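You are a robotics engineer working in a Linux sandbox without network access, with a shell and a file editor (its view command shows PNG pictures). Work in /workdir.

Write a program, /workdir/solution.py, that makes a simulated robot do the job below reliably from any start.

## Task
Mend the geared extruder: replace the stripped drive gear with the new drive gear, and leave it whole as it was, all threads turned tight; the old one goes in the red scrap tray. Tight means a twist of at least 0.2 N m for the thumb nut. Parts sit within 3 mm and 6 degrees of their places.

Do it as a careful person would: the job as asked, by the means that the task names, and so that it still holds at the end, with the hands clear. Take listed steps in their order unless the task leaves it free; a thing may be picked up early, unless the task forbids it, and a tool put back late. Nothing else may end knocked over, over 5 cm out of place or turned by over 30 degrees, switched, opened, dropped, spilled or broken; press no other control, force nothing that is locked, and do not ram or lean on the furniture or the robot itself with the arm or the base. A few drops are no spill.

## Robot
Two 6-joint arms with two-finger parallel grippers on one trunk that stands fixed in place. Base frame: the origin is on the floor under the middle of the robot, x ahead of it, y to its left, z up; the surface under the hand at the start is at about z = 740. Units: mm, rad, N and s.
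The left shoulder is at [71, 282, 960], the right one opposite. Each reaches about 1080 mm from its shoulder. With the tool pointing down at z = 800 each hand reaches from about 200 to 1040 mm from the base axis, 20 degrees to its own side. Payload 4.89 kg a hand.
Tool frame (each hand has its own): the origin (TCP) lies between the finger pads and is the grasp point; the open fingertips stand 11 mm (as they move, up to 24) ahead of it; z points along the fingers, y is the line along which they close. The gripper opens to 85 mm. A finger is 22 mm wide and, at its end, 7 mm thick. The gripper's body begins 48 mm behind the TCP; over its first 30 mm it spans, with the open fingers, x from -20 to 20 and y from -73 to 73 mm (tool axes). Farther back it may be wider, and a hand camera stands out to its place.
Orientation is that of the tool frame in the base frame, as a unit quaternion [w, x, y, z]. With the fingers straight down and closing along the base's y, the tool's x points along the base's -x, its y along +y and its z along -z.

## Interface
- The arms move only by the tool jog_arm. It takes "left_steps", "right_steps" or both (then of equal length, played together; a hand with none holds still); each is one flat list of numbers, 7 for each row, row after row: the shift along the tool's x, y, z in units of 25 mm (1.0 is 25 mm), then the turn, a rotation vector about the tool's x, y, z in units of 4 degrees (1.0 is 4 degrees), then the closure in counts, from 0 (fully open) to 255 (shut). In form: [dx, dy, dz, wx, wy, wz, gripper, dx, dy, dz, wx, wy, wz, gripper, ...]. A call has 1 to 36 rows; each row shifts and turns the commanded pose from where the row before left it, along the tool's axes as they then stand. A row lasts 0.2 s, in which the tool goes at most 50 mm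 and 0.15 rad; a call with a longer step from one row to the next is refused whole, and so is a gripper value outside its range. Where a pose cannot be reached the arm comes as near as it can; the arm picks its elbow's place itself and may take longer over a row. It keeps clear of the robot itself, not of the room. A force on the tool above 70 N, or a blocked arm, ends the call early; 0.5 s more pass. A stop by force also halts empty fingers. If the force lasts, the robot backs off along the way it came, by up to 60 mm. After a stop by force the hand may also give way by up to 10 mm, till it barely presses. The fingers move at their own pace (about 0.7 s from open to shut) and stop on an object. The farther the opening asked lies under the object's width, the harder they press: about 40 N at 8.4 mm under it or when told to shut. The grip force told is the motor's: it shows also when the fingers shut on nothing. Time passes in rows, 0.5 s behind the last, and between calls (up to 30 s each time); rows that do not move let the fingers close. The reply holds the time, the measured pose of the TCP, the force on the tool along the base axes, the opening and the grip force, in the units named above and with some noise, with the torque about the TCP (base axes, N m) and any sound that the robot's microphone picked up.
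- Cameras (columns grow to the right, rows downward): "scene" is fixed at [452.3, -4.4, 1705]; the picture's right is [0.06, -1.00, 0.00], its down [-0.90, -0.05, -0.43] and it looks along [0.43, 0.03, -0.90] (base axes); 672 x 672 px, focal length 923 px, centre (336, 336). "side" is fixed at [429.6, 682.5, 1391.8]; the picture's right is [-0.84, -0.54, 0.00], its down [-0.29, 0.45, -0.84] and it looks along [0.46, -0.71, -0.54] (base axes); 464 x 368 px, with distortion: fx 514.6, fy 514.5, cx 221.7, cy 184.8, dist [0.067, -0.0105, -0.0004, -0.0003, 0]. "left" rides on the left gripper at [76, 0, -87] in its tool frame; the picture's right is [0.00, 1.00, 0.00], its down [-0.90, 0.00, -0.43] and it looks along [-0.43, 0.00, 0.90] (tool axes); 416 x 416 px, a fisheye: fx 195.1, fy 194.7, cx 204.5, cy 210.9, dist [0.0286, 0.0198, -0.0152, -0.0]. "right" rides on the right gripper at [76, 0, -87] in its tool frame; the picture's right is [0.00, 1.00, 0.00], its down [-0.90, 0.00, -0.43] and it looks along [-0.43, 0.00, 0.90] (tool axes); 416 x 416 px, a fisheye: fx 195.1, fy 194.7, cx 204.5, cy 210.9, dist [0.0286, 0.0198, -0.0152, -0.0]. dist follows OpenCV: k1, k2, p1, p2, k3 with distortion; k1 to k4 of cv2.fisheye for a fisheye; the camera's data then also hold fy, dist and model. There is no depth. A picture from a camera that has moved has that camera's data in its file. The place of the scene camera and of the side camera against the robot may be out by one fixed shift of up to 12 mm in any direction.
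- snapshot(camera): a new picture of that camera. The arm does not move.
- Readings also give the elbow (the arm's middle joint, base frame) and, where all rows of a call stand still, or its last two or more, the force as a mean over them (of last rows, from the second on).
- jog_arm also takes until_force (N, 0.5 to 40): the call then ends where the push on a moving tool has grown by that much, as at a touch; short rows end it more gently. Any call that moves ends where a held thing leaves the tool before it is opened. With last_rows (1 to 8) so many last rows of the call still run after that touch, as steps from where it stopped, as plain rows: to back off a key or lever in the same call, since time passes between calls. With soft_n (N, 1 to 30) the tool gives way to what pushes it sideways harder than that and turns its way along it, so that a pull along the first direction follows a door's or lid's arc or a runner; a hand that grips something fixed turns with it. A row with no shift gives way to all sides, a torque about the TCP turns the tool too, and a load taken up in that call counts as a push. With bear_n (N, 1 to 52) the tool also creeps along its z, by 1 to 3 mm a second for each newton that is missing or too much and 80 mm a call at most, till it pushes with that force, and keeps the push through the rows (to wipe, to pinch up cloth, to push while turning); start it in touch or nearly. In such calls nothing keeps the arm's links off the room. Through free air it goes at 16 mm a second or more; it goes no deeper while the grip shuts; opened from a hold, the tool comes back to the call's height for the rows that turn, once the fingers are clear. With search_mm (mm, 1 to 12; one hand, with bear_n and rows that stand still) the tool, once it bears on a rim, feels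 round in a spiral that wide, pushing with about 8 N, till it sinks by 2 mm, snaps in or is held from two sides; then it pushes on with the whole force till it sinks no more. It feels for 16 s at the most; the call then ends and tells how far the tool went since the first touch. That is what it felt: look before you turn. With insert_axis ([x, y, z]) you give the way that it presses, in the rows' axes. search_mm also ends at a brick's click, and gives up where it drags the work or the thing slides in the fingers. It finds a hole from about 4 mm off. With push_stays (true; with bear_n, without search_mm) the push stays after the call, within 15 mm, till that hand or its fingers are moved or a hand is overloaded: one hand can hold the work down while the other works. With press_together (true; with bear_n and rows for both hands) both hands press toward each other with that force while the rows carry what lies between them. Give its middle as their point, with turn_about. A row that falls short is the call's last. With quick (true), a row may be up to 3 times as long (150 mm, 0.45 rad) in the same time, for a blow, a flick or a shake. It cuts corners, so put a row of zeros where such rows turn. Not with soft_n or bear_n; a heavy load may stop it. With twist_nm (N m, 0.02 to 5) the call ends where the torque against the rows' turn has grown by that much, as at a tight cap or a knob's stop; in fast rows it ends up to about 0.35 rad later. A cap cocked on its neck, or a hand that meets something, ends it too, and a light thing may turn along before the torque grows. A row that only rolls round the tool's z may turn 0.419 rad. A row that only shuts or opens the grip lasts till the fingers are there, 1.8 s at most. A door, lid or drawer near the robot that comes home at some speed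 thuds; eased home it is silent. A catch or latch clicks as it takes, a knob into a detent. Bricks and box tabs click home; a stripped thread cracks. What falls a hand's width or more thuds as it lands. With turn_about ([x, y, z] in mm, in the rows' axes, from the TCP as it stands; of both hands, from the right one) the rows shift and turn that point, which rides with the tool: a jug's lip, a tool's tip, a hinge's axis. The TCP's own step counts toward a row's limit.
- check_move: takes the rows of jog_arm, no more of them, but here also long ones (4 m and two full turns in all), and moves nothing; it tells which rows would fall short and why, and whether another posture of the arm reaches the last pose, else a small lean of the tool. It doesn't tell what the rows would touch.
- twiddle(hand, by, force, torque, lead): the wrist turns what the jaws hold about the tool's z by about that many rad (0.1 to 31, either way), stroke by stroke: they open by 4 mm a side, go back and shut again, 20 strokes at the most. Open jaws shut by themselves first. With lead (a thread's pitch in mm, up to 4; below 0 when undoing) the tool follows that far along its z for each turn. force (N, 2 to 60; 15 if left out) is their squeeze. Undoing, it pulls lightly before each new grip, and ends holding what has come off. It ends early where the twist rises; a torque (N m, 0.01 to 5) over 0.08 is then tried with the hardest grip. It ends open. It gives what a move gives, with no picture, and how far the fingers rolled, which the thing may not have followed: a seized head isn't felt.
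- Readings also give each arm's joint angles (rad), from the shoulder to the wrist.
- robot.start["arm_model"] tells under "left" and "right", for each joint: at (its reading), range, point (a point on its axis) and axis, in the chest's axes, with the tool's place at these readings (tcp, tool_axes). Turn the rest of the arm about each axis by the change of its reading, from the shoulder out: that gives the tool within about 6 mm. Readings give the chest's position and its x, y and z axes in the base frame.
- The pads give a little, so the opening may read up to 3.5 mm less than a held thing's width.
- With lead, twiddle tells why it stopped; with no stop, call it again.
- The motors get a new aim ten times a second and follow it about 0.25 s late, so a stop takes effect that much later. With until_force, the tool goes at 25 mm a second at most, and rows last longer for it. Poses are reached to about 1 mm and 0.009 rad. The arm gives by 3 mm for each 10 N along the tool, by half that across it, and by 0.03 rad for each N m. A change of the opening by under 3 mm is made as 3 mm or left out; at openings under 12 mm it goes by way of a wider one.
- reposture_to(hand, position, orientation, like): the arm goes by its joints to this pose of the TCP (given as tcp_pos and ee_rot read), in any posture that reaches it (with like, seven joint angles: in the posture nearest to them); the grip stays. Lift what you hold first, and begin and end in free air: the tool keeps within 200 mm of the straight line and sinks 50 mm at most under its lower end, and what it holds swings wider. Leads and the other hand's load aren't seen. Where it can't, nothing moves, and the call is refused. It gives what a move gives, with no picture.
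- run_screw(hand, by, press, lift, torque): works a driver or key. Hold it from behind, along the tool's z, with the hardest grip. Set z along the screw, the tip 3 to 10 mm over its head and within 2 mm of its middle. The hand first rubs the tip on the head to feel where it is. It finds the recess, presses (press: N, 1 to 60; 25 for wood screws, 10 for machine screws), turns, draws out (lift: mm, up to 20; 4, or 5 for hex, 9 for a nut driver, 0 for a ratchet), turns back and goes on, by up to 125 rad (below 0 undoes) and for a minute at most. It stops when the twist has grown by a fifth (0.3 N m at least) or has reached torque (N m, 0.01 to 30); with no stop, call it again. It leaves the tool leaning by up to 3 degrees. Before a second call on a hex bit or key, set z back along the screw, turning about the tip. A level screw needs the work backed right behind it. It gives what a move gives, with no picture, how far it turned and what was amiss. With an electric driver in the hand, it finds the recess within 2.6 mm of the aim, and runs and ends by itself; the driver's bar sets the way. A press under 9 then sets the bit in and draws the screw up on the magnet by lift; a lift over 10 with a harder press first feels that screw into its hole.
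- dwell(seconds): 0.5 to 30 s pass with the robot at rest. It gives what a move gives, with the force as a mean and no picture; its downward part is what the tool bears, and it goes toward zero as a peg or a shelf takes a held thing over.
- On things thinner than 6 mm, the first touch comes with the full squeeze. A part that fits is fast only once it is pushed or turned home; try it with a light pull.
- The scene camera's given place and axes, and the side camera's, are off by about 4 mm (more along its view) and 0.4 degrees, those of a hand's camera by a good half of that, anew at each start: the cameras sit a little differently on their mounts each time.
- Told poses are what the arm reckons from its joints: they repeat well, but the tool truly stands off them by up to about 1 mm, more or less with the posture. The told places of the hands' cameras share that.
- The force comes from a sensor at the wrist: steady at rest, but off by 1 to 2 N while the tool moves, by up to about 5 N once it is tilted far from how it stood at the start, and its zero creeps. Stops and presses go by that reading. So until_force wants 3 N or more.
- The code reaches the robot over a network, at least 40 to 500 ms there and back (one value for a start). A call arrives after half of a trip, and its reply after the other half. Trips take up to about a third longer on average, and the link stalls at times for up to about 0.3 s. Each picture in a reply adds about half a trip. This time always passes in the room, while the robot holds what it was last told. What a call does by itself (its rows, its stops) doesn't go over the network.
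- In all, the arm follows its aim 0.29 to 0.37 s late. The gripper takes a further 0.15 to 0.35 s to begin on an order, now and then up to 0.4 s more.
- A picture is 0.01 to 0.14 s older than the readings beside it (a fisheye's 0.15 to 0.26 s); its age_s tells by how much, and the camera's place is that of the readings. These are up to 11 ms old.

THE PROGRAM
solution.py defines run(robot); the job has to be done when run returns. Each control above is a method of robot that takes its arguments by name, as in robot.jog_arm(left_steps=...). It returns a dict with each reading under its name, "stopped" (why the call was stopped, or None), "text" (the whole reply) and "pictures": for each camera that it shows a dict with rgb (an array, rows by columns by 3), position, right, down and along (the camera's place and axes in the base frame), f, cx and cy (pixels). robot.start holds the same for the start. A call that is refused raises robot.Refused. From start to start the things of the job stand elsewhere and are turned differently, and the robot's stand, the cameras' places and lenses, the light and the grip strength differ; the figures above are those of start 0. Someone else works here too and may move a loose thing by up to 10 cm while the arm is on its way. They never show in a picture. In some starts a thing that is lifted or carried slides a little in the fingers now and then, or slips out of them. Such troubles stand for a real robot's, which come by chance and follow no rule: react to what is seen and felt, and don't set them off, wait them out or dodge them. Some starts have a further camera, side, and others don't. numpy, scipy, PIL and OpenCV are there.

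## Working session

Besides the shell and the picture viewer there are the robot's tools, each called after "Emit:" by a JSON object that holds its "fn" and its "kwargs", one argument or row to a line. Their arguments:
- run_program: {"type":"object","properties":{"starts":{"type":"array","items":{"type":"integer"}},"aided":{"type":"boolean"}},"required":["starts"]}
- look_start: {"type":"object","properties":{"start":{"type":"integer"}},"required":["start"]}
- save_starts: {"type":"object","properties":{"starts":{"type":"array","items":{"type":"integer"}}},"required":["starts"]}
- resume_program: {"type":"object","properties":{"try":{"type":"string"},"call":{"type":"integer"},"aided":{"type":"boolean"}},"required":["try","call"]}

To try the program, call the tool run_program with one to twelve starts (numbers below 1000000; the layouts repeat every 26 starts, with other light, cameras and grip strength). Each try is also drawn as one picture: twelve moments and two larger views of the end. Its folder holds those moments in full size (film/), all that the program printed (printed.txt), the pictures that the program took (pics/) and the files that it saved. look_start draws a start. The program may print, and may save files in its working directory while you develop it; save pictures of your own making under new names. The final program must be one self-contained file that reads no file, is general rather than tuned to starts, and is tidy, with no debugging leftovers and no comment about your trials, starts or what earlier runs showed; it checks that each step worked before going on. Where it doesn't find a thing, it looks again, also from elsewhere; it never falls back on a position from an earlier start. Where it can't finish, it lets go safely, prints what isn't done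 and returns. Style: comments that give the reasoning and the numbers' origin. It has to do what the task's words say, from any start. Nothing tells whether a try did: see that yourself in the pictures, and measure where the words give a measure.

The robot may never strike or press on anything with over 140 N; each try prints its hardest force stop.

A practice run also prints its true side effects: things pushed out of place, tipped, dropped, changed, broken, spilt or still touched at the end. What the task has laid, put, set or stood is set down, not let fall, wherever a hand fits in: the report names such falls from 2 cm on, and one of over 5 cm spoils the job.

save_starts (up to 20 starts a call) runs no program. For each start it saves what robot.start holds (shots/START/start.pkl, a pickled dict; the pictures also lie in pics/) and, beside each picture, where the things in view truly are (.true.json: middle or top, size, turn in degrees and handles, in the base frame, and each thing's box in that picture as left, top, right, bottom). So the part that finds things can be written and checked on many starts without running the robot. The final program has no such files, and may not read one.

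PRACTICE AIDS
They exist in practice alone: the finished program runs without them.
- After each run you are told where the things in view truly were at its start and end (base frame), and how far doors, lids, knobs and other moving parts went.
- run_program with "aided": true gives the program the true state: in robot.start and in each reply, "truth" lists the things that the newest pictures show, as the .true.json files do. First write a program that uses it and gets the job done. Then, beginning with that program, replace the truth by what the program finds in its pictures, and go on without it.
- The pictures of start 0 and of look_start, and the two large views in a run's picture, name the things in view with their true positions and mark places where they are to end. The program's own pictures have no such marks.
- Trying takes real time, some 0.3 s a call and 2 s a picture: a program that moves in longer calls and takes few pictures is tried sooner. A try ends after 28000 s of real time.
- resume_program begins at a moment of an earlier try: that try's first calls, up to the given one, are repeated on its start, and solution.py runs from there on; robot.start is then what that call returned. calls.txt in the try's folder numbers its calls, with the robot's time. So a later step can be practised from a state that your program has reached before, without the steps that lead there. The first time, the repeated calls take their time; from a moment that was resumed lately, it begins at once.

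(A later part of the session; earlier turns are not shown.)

View /tmp/m0.png

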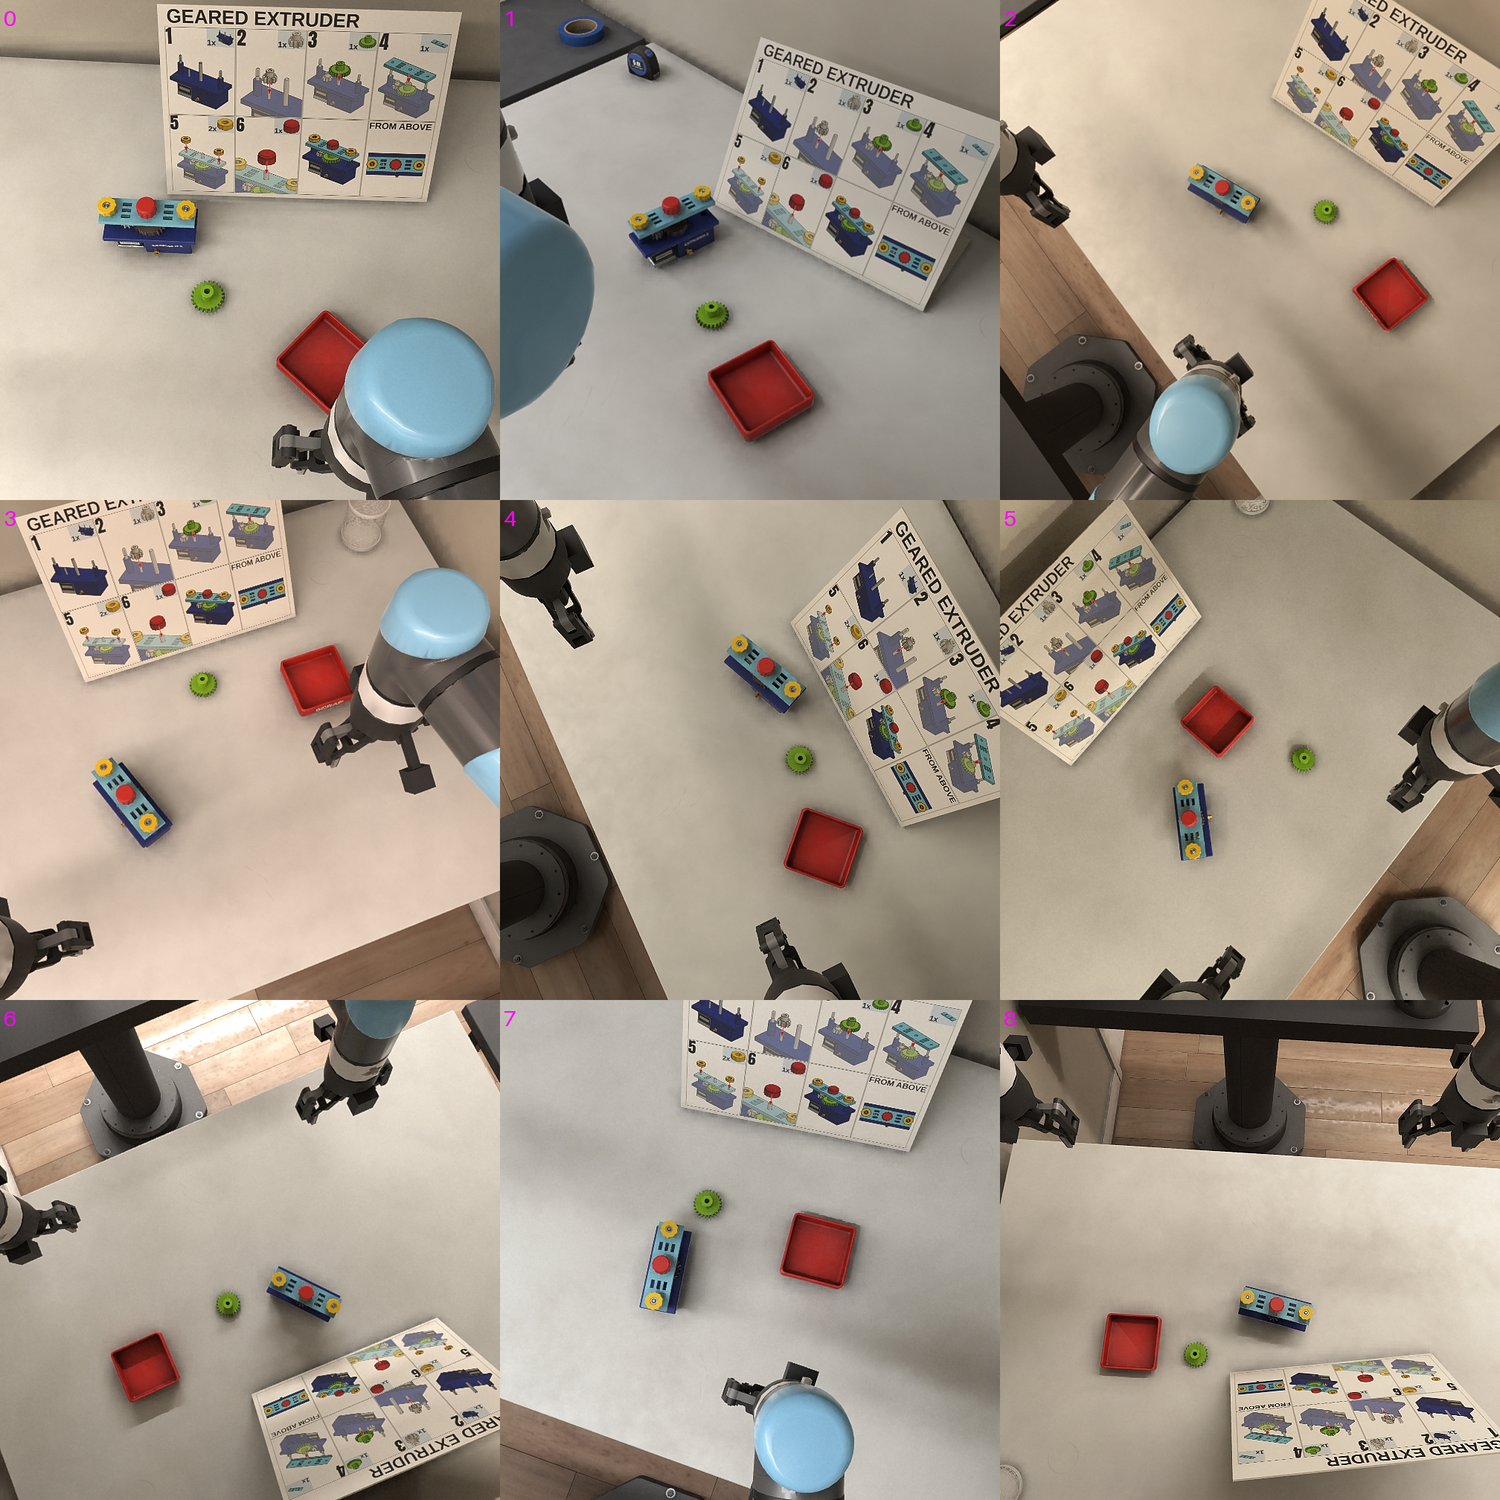

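View /tmp/m1.png

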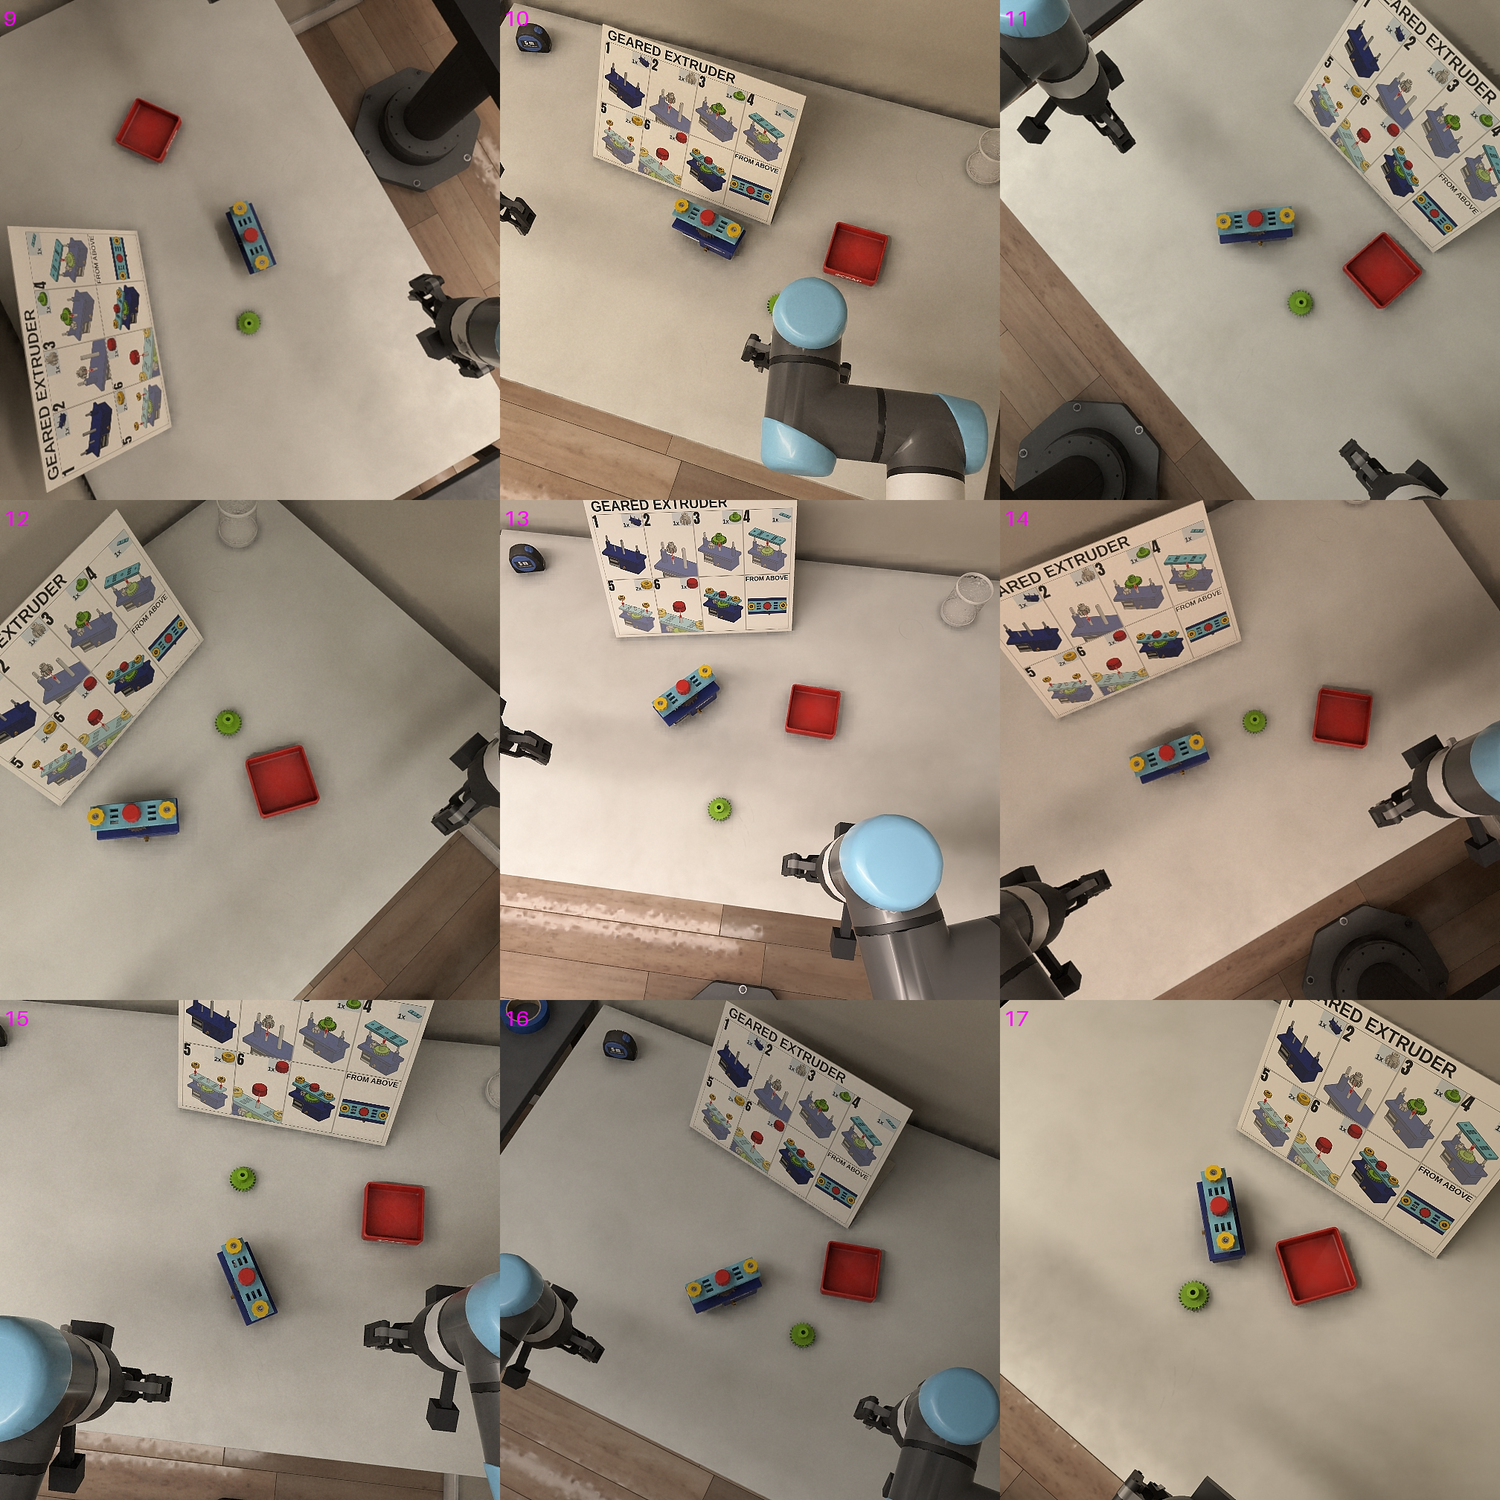

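View /tmp/m2.png

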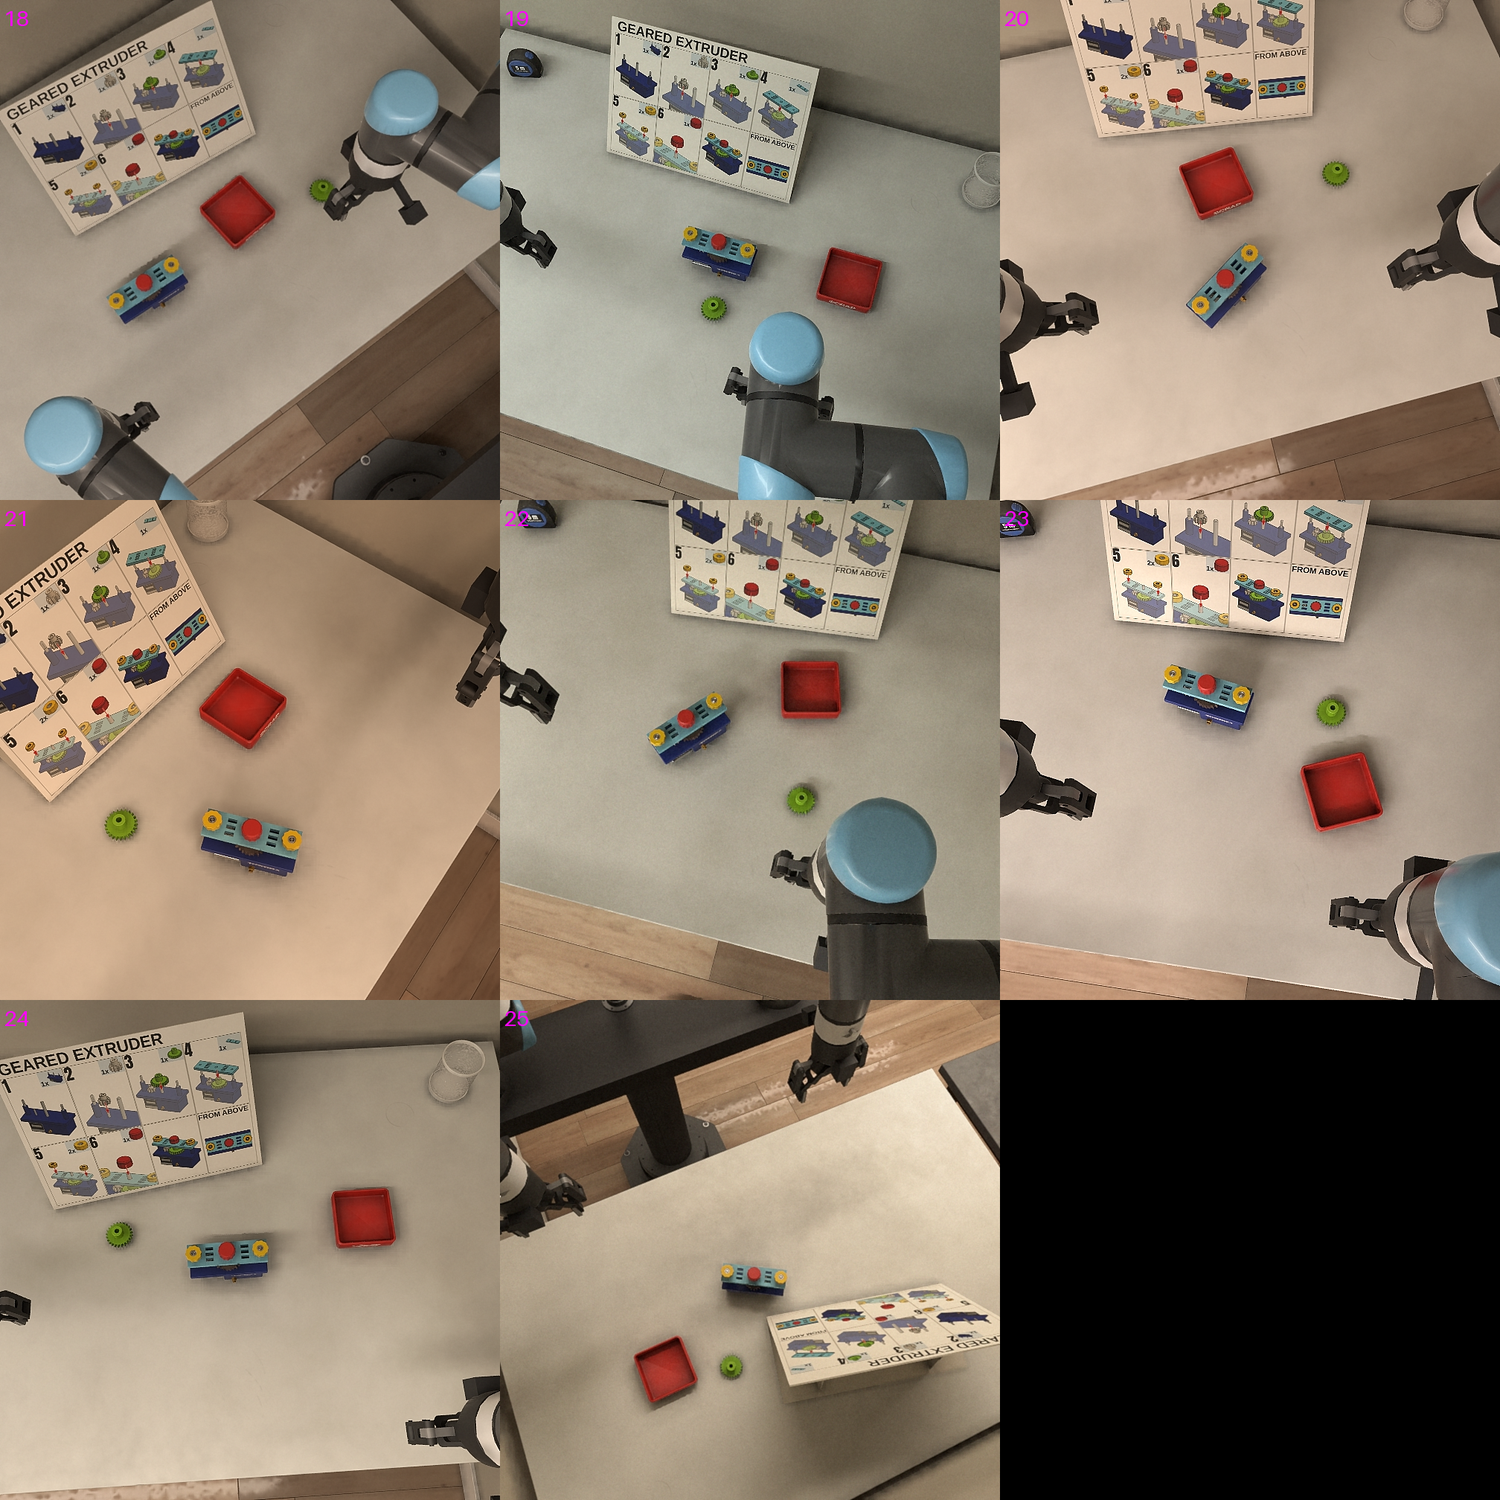

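```bash
cd /workdir; for s in 2 5; do cat shots/$s/pics/000_scene.true.json | python3 -c "
import json,sys
for t in json.load(sys.stdin)['things']: print(t)"; done
```

```text
{'name': 'extruder body', 'centre': [738.0, 126.0, 791.0], 'size': [140.0, 65.0, 103.0], 'yaw': -69.0, 'tilt': 0, 'foot_top_z': [740.0, 843.0], 'box': [252, 222, 350, 301]}
{'name': 'motor pinion', 'centre': [728.0, 159.0, 800.0], 'size': [23.0, 23.0, 21.0], 'yaw': -69.0, 'tilt': 0, 'foot_top_z': [790.0, 811.0], 'box': [274, 241, 286, 253]}
{'name': 'new drive gear', 'centre': [891.0, -25.0, 753.0], 'size': [51.0, 51.0, 27.0], 'yaw': 115.0, 'tilt': 0, 'foot_top_z': [740.0, 767.0], 'box': [421, 268, 454, 301]}
{'name': 'gear guard', 'centre': [740.0, 127.0, 823.0], 'size': [140.0, 40.0, 8.0], 'yaw': -69.0, 'tilt': 0, 'foot_top_z': [819.0, 827.0], 'box': [251, 219, 348, 291]}
{'name': 'thumb nut', 'centre': [719.0, 181.0, 834.0], 'size': [27.0, 27.0, 14.0], 'yaw': -69.0, 'tilt': 0, 'foot_top_z': [827.0, 841.0], 'box': [255, 222, 275, 243]}
{'name': 'thumb nut', 'centre': [761.0, 73.0, 834.0], 'size': [27.0, 27.0, 14.0], 'yaw': -69.0, 'tilt': 0, 'foot_top_z': [827.0, 841.0], 'box': [324, 263, 343, 283]}
{'name': 'feed knob', 'centre': [740.0, 127.0, 839.0], 'size': [30.0, 30.0, 18.0], 'yaw': -69.0, 'tilt': 0, 'foot_top_z': [830.0, 848.0], 'box': [288, 241, 310, 264]}
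{'name': 'stripped drive gear', 'centre': [740.0, 127.0, 803.0], 'size': [51.0, 51.0, 27.0], 'yaw': -61.0, 'tilt': 0, 'foot_top_z': [790.0, 817.0], 'box': [284, 262, 317, 277]}
{'name': 'red scrap tray', 'top': [884.0, -240.0, 744.0], 'size': [98.0, 98.0], 'yaw': -90.0}
{'name': 'extruder body', 'centre': [776.0, 132.0, 791.0], 'size': [140.0, 65.0, 103.0], 'yaw': -41.0, 'tilt': 0, 'foot_top_z': [740.0, 843.0], 'box': [232, 380, 286, 485]}
{'name': 'motor pinion', 'centre': [753.0, 156.0, 800.0], 'size': [23.0, 23.0, 21.0], 'yaw': -41.0, 'tilt': 0, 'foot_top_z': [790.0, 811.0], 'box': [252, 447, 268, 457]}
{'name': 'new drive gear', 'centre': [695.0, -104.0, 753.0], 'size': [51.0, 51.0, 27.0], 'yaw': -164.0, 'tilt': 0, 'foot_top_z': [740.0, 767.0], 'box': [390, 332, 425, 366]}
{'name': 'gear guard', 'centre': [778.0, 134.0, 823.0], 'size': [140.0, 40.0, 8.0], 'yaw': -41.0, 'tilt': 0, 'foot_top_z': [819.0, 827.0], 'box': [235, 377, 277, 484]}
{'name': 'thumb nut', 'centre': [734.0, 172.0, 834.0], 'size': [27.0, 27.0, 14.0], 'yaw': -41.0, 'tilt': 0, 'foot_top_z': [827.0, 841.0], 'box': [249, 461, 271, 483]}
{'name': 'thumb nut', 'centre': [822.0, 95.0, 834.0], 'size': [27.0, 27.0, 14.0], 'yaw': -41.0, 'tilt': 0, 'foot_top_z': [827.0, 841.0], 'box': [238, 375, 260, 397]}
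{'name': 'feed knob', 'centre': [778.0, 134.0, 839.0], 'size': [30.0, 30.0, 18.0], 'yaw': -41.0, 'tilt': 0, 'foot_top_z': [830.0, 848.0], 'box': [243, 417, 266, 440]}
{'name': 'stripped drive gear', 'centre': [778.0, 134.0, 803.0], 'size': [51.0, 51.0, 27.0], 'yaw': -34.0, 'tilt': 0, 'foot_top_z': [790.0, 817.0], 'box': [239, 418, 275, 450]}
{'name': 'red scrap tray', 'top': [879.0, -51.0, 744.0], 'size': [98.0, 98.0], 'yaw': 88.0}
```

```bash
cd /workdir; cat > dev/reach.py <<'E'
import json,pickle,numpy as np
d=pickle.load(open('shots/0/start.pkl','rb'))
for h in ('left','right'):
    m=d['arm_model'][h]; P=np.array(m['point']);A=np.array(m['axis'])
    n=A[1]
    def inpl(v): return v-n*(v@n)
    print(h,'upper',np.linalg.norm(inpl(P[3]-P[1])),'fore',np.linalg.norm(inpl(P[4]-P[3])),'w',np.linalg.norm(inpl(P[6]-P[5])),'lat',(np.array(m['tcp'])-P[0])@n,'sh',inpl(P[1]-P[0]), np.array(m['tcp'])-P[5])
def margin(p,h):
    b=np.array([60,420 if h=='L' else -420])
    r=np.sqrt(np.sum((np.array(p[:2])-b)**2)-133.3**2)-99.7
    return 817.1-np.hypot(r,p[2]+242-960)
for s in range(26):
    T=[]
    for c in ['scene','left','right','side']:
        T+=json.load(open(f'shots/{s}/pics/000_{c}.true.json'))['things']
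    g=lambda n:[t.get('centre',t.get('top')) for t in T if t['name']==n]
    nuts=g('thumb nut')[:2]; k=g('feed knob')[0]; ng=g('new drive gear')[0]; tr=g('red scrap tray')[0]
    d=pickle.load(open(f'shots/{s}/start.pkl','rb'))
    f=lambda p,z:'%4d/%4d'%(margin([p[0],p[1],z],'L'),margin([p[0],p[1],z],'R'))
    print('%2d'%s,'nuts',f(nuts[0],860),f(nuts[1],860),'knob',f(k,880),'new',f(ng,765),'tray',f(tr,770),tr,d['chest position'],d['arm_model']['left']['point'][0])
E
python3 dev/reach.py
```

```text
left upper 424.9616575389722 fore 391.9943913914496 w 141.41902089389612 lat -133.9182 sh [0.01432773 0.01373946 0.        ] [  99.9    7.8 -241.9]
right upper 424.96637586546177 fore 391.96173246081435 w 141.41445477580615 lat 134.07888000000003 sh [-0.00235854  0.01487198  0.        ] [  93.3   35.7 -242.1]
 0 nuts   24/-176   -8/-112 knob    5/-146 new   81/  -1 tray   70/ 171 [742.0, -95.0, 744.0] [-0.0, -0.2, 960.1] [60.0, 420.0, 0.0]
 1 nuts  106/ -23   -6/-106 knob   46/ -67 new   46/  72 tray   -4/ 169 [776.0, -173.0, 744.0] [-0.1, -0.0, 960.0] [60.0, 420.0, 0.0]
 2 nuts  211/  22  131/  56 knob  167/  37 new  -17/   5 tray -131/  82 [884.0, -240.0, 744.0] [0.2, 0.1, 960.2] [60.0, 420.0, 0.0]
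 3 nuts  111/ -41  197/  68 knob  151/  10 new  -80/ -45 tray -131/  82 [884.0, -240.0, 744.0] [-0.1, -0.1, 960.0] [60.0, 420.0, 0.0]
 4 nuts  132/ -32   51/  -8 knob   88/ -22 new   39/  77 tray  -26/ 166 [786.0, -195.0, 744.0] [-0.0, -0.2, 960.0] [60.0, 420.0, 0.0]
 5 nuts  194/  16   85/  -5 knob  135/   3 new  102/ 218 tray  -20/  26 [879.0, -51.0, 744.0] [0.2, -0.1, 960.1] [60.0, 420.0, 0.0]
 6 nuts   17/-153   81/ -38 knob   47/ -98 new   49/  34 tray -101/  69 [884.0, -190.0, 744.0] [0.1, 0.1, 959.9] [60.0, 420.0, 0.0]
 7 nuts  126/  20  221/ 120 knob  169/  66 new   53/ -18 tray  -33/  91 [843.0, -132.0, 744.0] [-0.1, -0.0, 960.1] [60.0, 420.0, 0.0]
 8 nuts   69/ -72   48/   8 knob   56/ -35 new  -85/ -36 tray -142/  21 [934.0, -190.0, 744.0] [0.1, -0.1, 960.1] [60.0, 420.0, 0.0]
 9 nuts  141/ -63  115/  17 knob  125/ -26 new   94/-177 tray  -81/  66 [880.0, -163.0, 744.0] [-0.1, 0.1, 960.1] [60.0, 420.0, 0.0]
10 nuts   74/ -32   42/  42 knob   56/   2 new   59/ 192 tray -131/  82 [884.0, -240.0, 744.0] [0.0, -0.1, 960.1] [60.0, 420.0, 0.0]
11 nuts  148/  -4   37/ -40 knob   89/ -24 new   58/ 105 tray -110/ -18 [950.0, -107.0, 744.0] [-0.0, 0.2, 960.1] [60.0, 420.0, 0.0]
12 nuts   -1/ -75   22/  30 knob    8/ -25 new -132/  44 tray   -8/ 190 [761.0, -196.0, 744.0] [-0.0, -0.0, 960.2] [60.0, 420.0, 0.0]
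13 nuts   95/-118   -5/-139 knob   41/-130 new  233/ 127 tray  -66/   6 [914.0, -82.0, 744.0] [-0.2, -0.2, 959.9] [60.0, 420.0, 0.0]
14 nuts  128/-103  112/ -17 knob  117/ -63 new   71/  62 tray   50/ 208 [725.0, -149.0, 744.0] [-0.0, 0.1, 959.9] [60.0, 420.0, 0.0]
15 nuts  136/  39  198/ 153 knob  164/  92 new    1/ -85 tray -101/  69 [884.0, -190.0, 744.0] [-0.0, -0.1, 960.0] [60.0, 420.0, 0.0]
16 nuts  174/   0   66/ -25 knob  116/ -15 new   64/ 106 tray  -93/ -26 [947.0, -78.0, 744.0] [-0.0, 0.1, 960.1] [60.0, 420.0, 0.0]
17 nuts    7/-148   52/ -36 knob   28/ -95 new  145/  42 tray  -59/ -33 [935.0, -29.0, 744.0] [0.0, 0.1, 959.9] [60.0, 420.0, 0.0]
18 nuts  209/ -74  182/   7 knob  192/ -35 new   37/ 217 tray   86/  89 [785.0, -3.0, 744.0] [0.1, 0.0, 960.0] [60.0, 420.0, 0.0]
19 nuts   54/ -17    2/  38 knob   26/   7 new  120/ 120 tray -131/  82 [884.0, -240.0, 744.0] [0.1, -0.2, 960.0] [60.0, 420.0, 0.0]
20 nuts  181/  96   79/  96 knob  126/  94 new -143/  49 tray  -53/ -56 [945.0, 3.0, 744.0] [-0.0, 0.1, 960.0] [60.0, 420.0, 0.0]
21 nuts   70/  66  135/ 180 knob   99/ 118 new  -11/ -74 tray -127/  56 [903.0, -209.0, 744.0] [-0.0, 0.1, 960.0] [60.0, 420.0, 0.0]
22 nuts  193/  50   82/  24 knob  133/  35 new   88/ 225 tray  -70/  14 [911.0, -96.0, 744.0] [-0.1, 0.1, 960.1] [60.0, 420.0, 0.0]
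23 nuts   53/ -69   27/   7 knob   38/ -33 new  -63/  56 tray   33/ 200 [738.0, -159.0, 744.0] [0.2, -0.1, 960.0] [60.0, 420.0, 0.0]
24 nuts   92/  15   37/  72 knob   62/  41 new   80/-124 tray -131/  82 [884.0, -240.0, 744.0] [-0.0, -0.0, 960.1] [60.0, 420.0, 0.0]
25 nuts   78/  14   81/ 115 knob   77/  62 new -100/  -8 tray -131/  82 [884.0, -240.0, 744.0] [-0.0, 0.0, 960.0] [60.0, 420.0, 0.0]
```

```bash
cd /workdir; cat > dev/xlib.py <<'E'
import math, pickle
import numpy as np
from scipy.spatial.transform import Rotation as Rot

def down(yaw=0.0):
    return Rot.from_euler('z', yaw).as_matrix() @ np.diag([-1.0, 1.0, -1.0])

class X:
    def __init__(s, robot):
        s.r = robot; s.last = robot.start; s.g = {'left': 0, 'right': 0}; s.n = 0; s.log=[]
    def pose(s, h):
        q = s.last[h + '_ee_rot']
        return np.array(s.last[h + '_tcp_pos'], float), Rot.from_quat([q[1], q[2], q[3], q[0]]).as_matrix()
    def call(s, name, show=None, h='left', **kw):
        r = getattr(s.r, name)(**kw)
        if 'left_tcp_pos' in r: s.last = r
        if show == 'all': print('>>', name, {k:v for k,v in kw.items() if 'steps' not in k}, '\n', r['text'], list(r.get('pictures', {})), list(r))
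        elif show:
            extra=[l for l in r['text'].split('\n') if not l.startswith(('left_','right_','chest','time_s'))]
            print('>>', show, 't', r['time_s'], r[h+'_tcp_pos'], np.round(Rot.from_matrix(s.pose(h)[1]@down().T).as_rotvec()*57.3,1), 'F', r[h+'_wrist_force'], 'M', r[h+'_moment'], 'w', r[h+'_gripper_width'], r[h+'_gripper_force'], r['stopped'], extra)
        return r
    def rows(s, h, p, R, g=None, step=40, turn=0.14):
        p0, R0 = s.pose(h)
        if g is not None: s.g[h] = g
        rv = Rot.from_matrix(R0.T @ R).as_rotvec()
        n = max(1, math.ceil(np.linalg.norm(p - p0) / step), math.ceil(np.linalg.norm(rv) / turn))
        out = []
        for i in range(n):
            Ri = R0 @ Rot.from_rotvec(rv * i / n).as_matrix()
            out += list(Ri.T @ (p - p0) / n / 25) + list(np.degrees(rv / n) / 4) + [s.g[h]]
        return [float(v) for v in out]
    def go(s, h, p, R, g=None, step=40, show=None, turn=0.14, **kw):
        rows=s.rows(h, np.array(p, float), R, g, step, turn)
        for i in range(0,len(rows),36*7):
            r=s.call('jog_arm', show=show, h=h, **{h + '_steps': rows[i:i+36*7]}, **kw)
            if r['stopped']: break
        return r
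    def rel(s, h, d, g=None, n=1, w=(0,0,0), show=None, **kw):
        if g is not None: s.g[h] = g
        return s.call('jog_arm', show=show, h=h, **{h + '_steps': ([float(v)/25/n for v in d]+[float(v)/4/n for v in w]+[s.g[h]])*n}, **kw)
    def snap(s, cam, tag):
        r = s.r.snapshot(camera=cam)
        pickle.dump(dict(pic=r['pictures'][cam], read={k:v for k,v in s.last.items() if k not in('pictures',)}, truth=r.get('truth')), open(f'{tag}.pkl', 'wb'))
        return r
    def truth(s, name, r=None):
        t=(r or s.last)['truth']
        return [x for x in t if x['name']==name]
E
cat > /tmp/m.py <<'E'
def run(robot):
    x = X(robot)
    print(robot.start['truth'])
    k = np.array(x.truth('feed knob')[0]['centre']); yaw = math.radians(x.truth('gear guard')[0]['yaw'] + 90)
    R = down(yaw)
    x.go('left', k + [0, 0, 150], R, show='all'); print('want', k + [0, 0, 150])
    r = x.snap('left', 'a0'); print(r['text'], list(r))
    x.rel('left', [0,0,0], n=3, show='still')
    for i, z in enumerate([80, 40]):
        x.go('left', k + [0, 0, z], R, show='go'); print('want', k + [0, 0, z])
        x.snap('left', f'a{i+1}')
    for g in (60, 100, 128, 160, 200, 230, 255, 0):
        x.rel('left', [0,0,0], g=g, show=f'g{g}')
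    r = x.call('check_move', show='all', left_steps=[-10,0,0,0,0,0,0]*2)
    x.go('left', k + [0, 0, 0], R, g=100, step=10, show='go', until_force=5)
    x.snap('left', 'a3')
    x.rel('left', [0,0,0], g=255, show='shut')
    x.snap('left', 'a4')
    for i in range(12):
        x.rel('left', [0,0,-2], show='pull')
    x.snap('left', 'a5'); x.snap('scene','s5'); x.snap('side','s6')
E
cat dev/xlib.py /tmp/m.py > solution.py
```

```text
(no output)
```

Emit:
{"fn": "run_program", "kwargs": {
  "starts": [2],
  "aided": true
}}

```text
start 2: the program ran to its end; ended at 45 s after 35 calls; force stops 0; side effects: ex guard is still touched; ex knob is still touched; picture: runs/003_start2/film.png
truly, at the start (base frame, mm): extruder body middle [738.0, 126.0, 791.0], turned -69.0 degrees; motor pinion middle [728.0, 159.0, 800.0], turned -69.0 degrees; new drive gear middle [891.0, -25.0, 753.0], turned 115.0 degrees; gear guard middle [740.0, 127.0, 823.0], turned -69.0 degrees; thumb nut middle [719.0, 181.0, 834.0], turned -69.0 degrees; thumb nut middle [761.0, 73.0, 834.0], turned -69.0 degrees; feed knob middle [740.0, 127.0, 839.0], turned -69.0 degrees; stripped drive gear middle [740.0, 127.0, 803.0], turned -61.0 degrees; red scrap tray top [884.0, -240.0, 744.0], turned -90.0 degrees
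truly, at the end (base frame, mm): extruder body middle [738.0, 127.0, 812.0], turned -68.0 degrees; motor pinion middle [728.0, 160.0, 821.0], turned -68.0 degrees; new drive gear middle [891.0, -25.0, 753.0], turned 115.0 degrees; gear guard middle [741.0, 128.0, 844.0], turned -68.0 degrees; thumb nut middle [719.0, 182.0, 855.0], turned -68.0 degrees; thumb nut middle [762.0, 74.0, 855.0], turned -68.0 degrees; feed knob middle [741.0, 128.0, 860.0], turned -68.0 degrees; stripped drive gear middle [741.0, 128.0, 824.0], turned -61.0 degrees; red scrap tray top [884.0, -240.0, 744.0], turned -90.0 degrees; leaflet middle [1109.0, 71.0, 873.0], turned -73.0 degrees; scrap tray middle [884.0, -240.0, 754.0], turned -90.0 degrees
left hand): the force on the tool changed by as much as was asked; the commanded pose now lies on the row's line, as far along as the tool got"]
>> shut t 28.1 [740.6, 127.2, 850.6] [-0.1 -0.1 20.9] F [-1.8, 1.4, 5.5] M [-0.05, 0.1, -0.03] w 30.1 42.7 None ["left joints allow a turn about the tool's z of: [3.491, -2.443]"]
>> pull t 29.8 [740.6, 127.2, 850.6] [-0.1 -0.1 20.9] F [0.1, 0.8, 1.5] M [-0.04, 0.13, -0.04] w 30.1 42.2 None ["left joints allow a turn about the tool's z of: [3.491, -2.443]"]
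>> pull t 31.1 [740.6, 127.2, 850.6] [-0.1  0.  20.9] F [0.5, 0.5, -3.1] M [-0.08, 0.03, -0.04] w 30.1 42.8 None ["left joints allow a turn about the tool's z of: [3.491, -2.443]"]
>> pull t 32.3 [740.6, 126.9, 851.3] [ 0.   0.  20.9] F [0.1, 0.9, -7.1] M [-0.12, 0.04, -0.01] w 30.1 43.0 None ["left joints allow a turn about the tool's z of: [3.491, -2.443]"]
>> pull t 33.6 [740.7, 127.1, 853.7] [ 0.  -0.1 20.9] F [0.3, -0.1, -6.6] M [0.02, 0.07, -0.02] w 30.1 42.4 None ["left joints allow a turn about the tool's z of: [3.491, -2.443]"]
>> pull t 35.0 [740.4, 127.2, 856.1] [ 0.   0.  20.9] F [-0.3, -0.7, -7.0] M [0.1, 0.0, -0.01] w 30.1 42.7 None ["left joints allow a turn about the tool's z of: [3.491, -2.443]"]
>> pull t 36.2 [740.2, 127.8, 859.3] [-0.1 -0.1 20.9] F [0.1, -0.3, -6.9] M [0.07, 0.06, 0.0] w 30.1 42.4 None ["left joints allow a turn about the tool's z of: [3.491, -2.443]"]
>> pull t 37.5 [740.6, 127.7, 861.1] [ 0.  -0.1 20.9] F [-0.4, -0.9, -6.9] M [0.16, -0.04, -0.01] w 30.1 42.3 None ["left joints allow a turn about the tool's z of: [3.491, -2.443]"]
>> pull t 38.7 [740.5, 127.5, 863.3] [ 0.  -0.1 20.9] F [-0.6, 0.0, -7.1] M [0.01, -0.06, 0.01] w 30.1 42.5 None ["left joints allow a turn about the tool's z of: [3.491, -2.443]"]
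>> pull t 39.9 [740.6, 127.6, 865.4] [ 0.  -0.1 20.9] F [-0.3, -0.8, -6.2] M [0.13, -0.02, -0.04] w 30.1 43.5 None ["left joints allow a turn about the tool's z of: [3.491, -2.443]"]
>> pull t 41.1 [740.7, 127.9, 867.2] [ 0.  -0.1 20.9] F [-0.1, -0.5, -6.9] M [0.09, 0.01, -0.02] w 30.1 42.8 None ["left joints allow a turn about the tool's z of: [3.491, -2.443]"]
>> pull t 42.4 [740.9, 128.0, 869.1] [ 0.  -0.1 20.9] F [0.1, -0.4, -6.7] M [0.06, 0.02, -0.01] w 30.1 42.9 None ["left joints allow a turn about the tool's z of: [3.491, -2.443]"]
>> pull t 43.5 [740.8, 127.7, 871.2] [ 0.   0.  20.9] F [-0.7, 0.2, -7.3] M [-0.01, -0.08, -0.02] w 30.1 42.7 None ["left joints allow a turn about the tool's z of: [3.491, -2.443]"]
```

```bash
cd /workdir; ls runs/003_start2 runs/003_start2/*/ | head -80 | tr '\n' ' '; echo; cut -c1-420 runs/003_start2/printed.txt | sed -n 2,75p; head -12 runs/003_start2/calls.txt | cut -c1-200
```

```text
runs/003_start2: a0.pkl a1.pkl a2.pkl a3.pkl a4.pkl a5.pkl calls.txt film film.png pics printed.txt s5.pkl s6.pkl solution.py  runs/003_start2/film/: 00_0s.png 01_6s.png 02_12s.png 03_12s.png 04_18s.png 05_25s.png 06_31s.png 07_36s.png 08_42s.png 09_42s.png 10_44s.png 11_45s.png  runs/003_start2/pics/: 000_left.json 000_left.png 000_right.json 000_right.png 000_scene.json 000_scene.png 000_side.json 000_side.png 002_left.json 002_left.png 006_left.json 006_left.png 008_left.json 008_left.png 022_left.json 022_left.png 024_left.json 024_left.png 040_left.json 040_left.png 041_scene.json 041_scene.png 042_side.json 042_side.png 
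>> jog_arm {} 
 time_s: 2.3
left_tcp_pos: [739.7, 127.0, 989.2]
left_ee_rot: [-0.001, -0.181, 0.983, -0.001]
left_wrist_force: [-1.0, 0.0, -0.2]
left_moment: [-0.03, -0.13, -0.02]
left_gripper_width: 85.1
left_gripper_force: 0.1
left_joint angles: [0.223, 0.609, 0.0, 1.159, 1.77, 1.567, 0.588]
left_elbow: [296.1, 359.1, 1308.0]
right_tcp_pos: [542.7, -140.1, 1035.8]
right_ee_rot: [0.0, 0.0, 1.0, 0.0]
right_wrist_force: [0.4, -0.2, 1.0]
right_moment: [0.03, 0.06, 0.0]
right_gripper_width: 85.1
right_gripper_force: 0.1
right_joint angles: [0.283, 0.15, 0.0, 1.686, 1.836, 1.571, 0.283]
right_elbow: [118.9, -396.4, 1380.0]
left joints allow a turn about the tool's z of: [3.665, -2.443]
chest position: [0.1, -0.0, 960.2]
chest axes: [[1.0, -0.0001, 0.0001], [0.0001, 1.0, 0.0001], [-0.0001, -0.0001, 1.0]] [] ['stopped', 'text', 'time_s', 'left_tcp_pos', 'left_ee_rot', 'left_wrist_force', 'left_moment', 'left_gripper_width', 'left_gripper_force', 'left_joint angles', 'left_elbow', 'right_tcp_pos', 'right_ee_rot', 'right_wrist_force', 'right_moment', 'right_gripper_width', 'right_gripper_force', 'right_joint angles', 'right_elbow', "lef
want [740. 127. 989.]
taken ['stopped', 'text', 'taken', 'truth', 'pictures']
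>> still t 4.5 [739.9, 127.3, 989.8] [-0.2  0.  20.9] F [-0.8, 0.0, -0.3] M [-0.02, -0.09, -0.01] w 85.1 0.2 None ["left joints allow a turn about the tool's z of: [3.665, -2.443]"]
>> go t 6.0 [739.8, 127.0, 918.2] [ 0.5  0.  21.4] F [-0.4, 0.0, 0.0] M [-0.02, -0.04, -0.01] w 85.1 0.1 None ["left joints allow a turn about the tool's z of: [3.665, -2.443]"]
want [740. 127. 919.]
>> go t 7.7 [740.2, 126.9, 879.3] [-0.3  0.  20.9] F [-0.5, 0.0, -0.5] M [0.02, -0.05, 0.01] w 85.1 0.0 None ["left joints allow a turn about the tool's z of: [3.491, -2.443]"]
want [740. 127. 879.]
>> g60 t 10.2 [740.3, 126.9, 879.6] [-0.2  0.  20.9] F [-0.5, -0.1, -1.1] M [0.01, -0.06, 0.01] w 65.3 0.0 None ["left joints allow a turn about the tool's z of: [3.491, -2.443]"]
>> g100 t 11.9 [740.3, 126.9, 879.6] [-0.2  0.  20.9] F [-0.4, 0.2, -0.7] M [-0.02, -0.03, 0.02] w 52.5 0.0 None ["left joints allow a turn about the tool's z of: [3.491, -2.443]"]
>> g128 t 13.3 [740.3, 126.9, 879.6] [-0.2  0.  20.9] F [-0.7, 0.1, -0.8] M [-0.03, -0.09, 0.01] w 42.2 0.1 None ["left joints allow a turn about the tool's z of: [3.491, -2.443]"]
>> g160 t 14.9 [740.3, 126.9, 879.6] [-0.2  0.  20.9] F [-0.8, 0.2, -0.8] M [-0.02, -0.09, 0.01] w 31.4 0.2 None ["left joints allow a turn about the tool's z of: [3.491, -2.443]"]
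>> g200 t 16.6 [740.3, 126.9, 879.6] [-0.2  0.  20.9] F [-0.5, -0.1, -0.9] M [0.01, -0.07, 0.02] w 18.2 0.0 None ["left joints allow a turn about the tool's z of: [3.491, -2.443]"]
>> g230 t 18.3 [740.3, 126.9, 879.6] [-0.2  0.  20.9] F [-0.5, 0.1, -0.7] M [-0.01, -0.05, 0.01] w 9.0 0.0 None ["left joints allow a turn about the tool's z of: [3.491, -2.443]"]
>> g255 t 20.0 [740.3, 126.9, 879.6] [-0.2  0.  20.9] F [-0.6, 0.4, -0.7] M [-0.07, -0.07, 0.01] w 0.0 34.9 None ["left joints allow a turn about the tool's z of: [3.491, -2.443]"]
>> g0 t 22.1 [740.3, 126.9, 879.6] [-0.2  0.  20.9] F [-0.6, 0.0, -0.9] M [0.02, -0.08, 0.01] w 85.1 0.1 None ["left joints allow a turn about the tool's z of: [3.491, -2.443]"]
>> check_move {} 
 left hand would fall short: row 1, 2 (row 1: joint 3 at its end (1 is at the shoulder); short by 30.0 mm and 0.0 rad; no clear posture reaches the last pose from here) [] ['stopped', 'text', 'left hand would fall short', 'truth', 'pictures']
>> go t 25.0 [740.0, 127.5, 847.5] [-0.2  0.  20.9] F [0.5, -0.3, 1.7] M [0.03, 0.02, 0.02] w 51.8 0.1 stopped in row 5 (left hand): the force on the tool changed by as much as was asked; the commanded pose now lies on the row's line, as far along as the tool got ["left joints allow a turn about the tool's z of: [3.491, -2.443]", "stopped in row 5 (left hand): the force on the tool changed by as much as was asked; th
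>> shut t 28.1 [740.6, 127.2, 850.6] [-0.1 -0.1 20.9] F [-1.8, 1.4, 5.5] M [-0.05, 0.1, -0.03] w 30.1 42.7 None ["left joints allow a turn about the tool's z of: [3.491, -2.443]"]
>> pull t 29.8 [740.6, 127.2, 850.6] [-0.1 -0.1 20.9] F [0.1, 0.8, 1.5] M [-0.04, 0.13, -0.04] w 30.1 42.2 None ["left joints allow a turn about the tool's z of: [3.491, -2.443]"]
>> pull t 31.1 [740.6, 127.2, 850.6] [-0.1  0.  20.9] F [0.5, 0.5, -3.1] M [-0.08, 0.03, -0.04] w 30.1 42.8 None ["left joints allow a turn about the tool's z of: [3.491, -2.443]"]
>> pull t 32.3 [740.6, 126.9, 851.3] [ 0.   0.  20.9] F [0.1, 0.9, -7.1] M [-0.12, 0.04, -0.01] w 30.1 43.0 None ["left joints allow a turn about the tool's z of: [3.491, -2.443]"]
>> pull t 33.6 [740.7, 127.1, 853.7] [ 0.  -0.1 20.9] F [0.3, -0.1, -6.6] M [0.02, 0.07, -0.02] w 30.1 42.4 None ["left joints allow a turn about the tool's z of: [3.491, -2.443]"]
>> pull t 35.0 [740.4, 127.2, 856.1] [ 0.   0.  20.9] F [-0.3, -0.7, -7.0] M [0.1, 0.0, -0.01] w 30.1 42.7 None ["left joints allow a turn about the tool's z of: [3.491, -2.443]"]
>> pull t 36.2 [740.2, 127.8, 859.3] [-0.1 -0.1 20.9] F [0.1, -0.3, -6.9] M [0.07, 0.06, 0.0] w 30.1 42.4 None ["left joints allow a turn about the tool's z of: [3.491, -2.443]"]
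>> pull t 37.5 [740.6, 127.7, 861.1] [ 0.  -0.1 20.9] F [-0.4, -0.9, -6.9] M [0.16, -0.04, -0.01] w 30.1 42.3 None ["left joints allow a turn about the tool's z of: [3.491, -2.443]"]
>> pull t 38.7 [740.5, 127.5, 863.3] [ 0.  -0.1 20.9] F [-0.6, 0.0, -7.1] M [0.01, -0.06, 0.01] w 30.1 42.5 None ["left joints allow a turn about the tool's z of: [3.491, -2.443]"]
>> pull t 39.9 [740.6, 127.6, 865.4] [ 0.  -0.1 20.9] F [-0.3, -0.8, -6.2] M [0.13, -0.02, -0.04] w 30.1 43.5 None ["left joints allow a turn about the tool's z of: [3.491, -2.443]"]
>> pull t 41.1 [740.7, 127.9, 867.2] [ 0.  -0.1 20.9] F [-0.1, -0.5, -6.9] M [0.09, 0.01, -0.02] w 30.1 42.8 None ["left joints allow a turn about the tool's z of: [3.491, -2.443]"]
>> pull t 42.4 [740.9, 128.0, 869.1] [ 0.  -0.1 20.9] F [0.1, -0.4, -6.7] M [0.06, 0.02, -0.01] w 30.1 42.9 None ["left joints allow a turn about the tool's z of: [3.491, -2.443]"]
>> pull t 43.5 [740.8, 127.7, 871.2] [ 0.   0.  20.9] F [-0.7, 0.2, -7.3] M [-0.01, -0.08, -0.02] w 30.1 42.7 None ["left joints allow a turn about the tool's z of: [3.491, -2.443]"]
1 2.3 s jog_arm
2 2.7 s snapshot
3 4.5 s jog_arm
4 6.0 s jog_arm
5 6.3 s snapshot
6 7.7 s jog_arm
7 8.2 s snapshot
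8 10.2 s jog_arm
9 11.9 s jog_arm
10 13.3 s jog_arm
11 14.9 s jog_arm
12 16.6 s jog_arm
```

```bash
cd /workdir; cat > dev/mont.py <<'E'
import sys,pickle
from PIL import Image, ImageDraw
# mont.py scale cols [crop=x0,y0,x1,y1] files...
a=sys.argv[1:]; sc=float(a[0]); cols=int(a[1]); a=a[2:]; crop=None
if a[0].startswith('crop='): crop=tuple(int(v) for v in a[0][5:].split(',')); a=a[1:]
ims=[]
for f in a:
    im=Image.fromarray(pickle.load(open(f,'rb'))['pic']['rgb']) if f.endswith('.pkl') else Image.open(f).convert('RGB')
    if crop: im=im.crop(crop)
    im=im.resize((int(im.width*sc),int(im.height*sc)),Image.LANCZOS); ImageDraw.Draw(im).text((3,3),f.split('/')[-1],fill=(255,0,255),font_size=14); ims.append(im)
w=max(i.width for i in ims);h=max(i.height for i in ims)
W=Image.new('RGB',(w*cols,h*((len(ims)+cols-1)//cols)))
for i,im in enumerate(ims): W.paste(im,(w*(i%cols),h*(i//cols)))
W.save('/tmp/m.png')
E
cd runs/003_start2; python3 ../../dev/mont.py 1.6 2 a0.pkl a1.pkl a2.pkl a4.pkl
```

```text
(no output)
```

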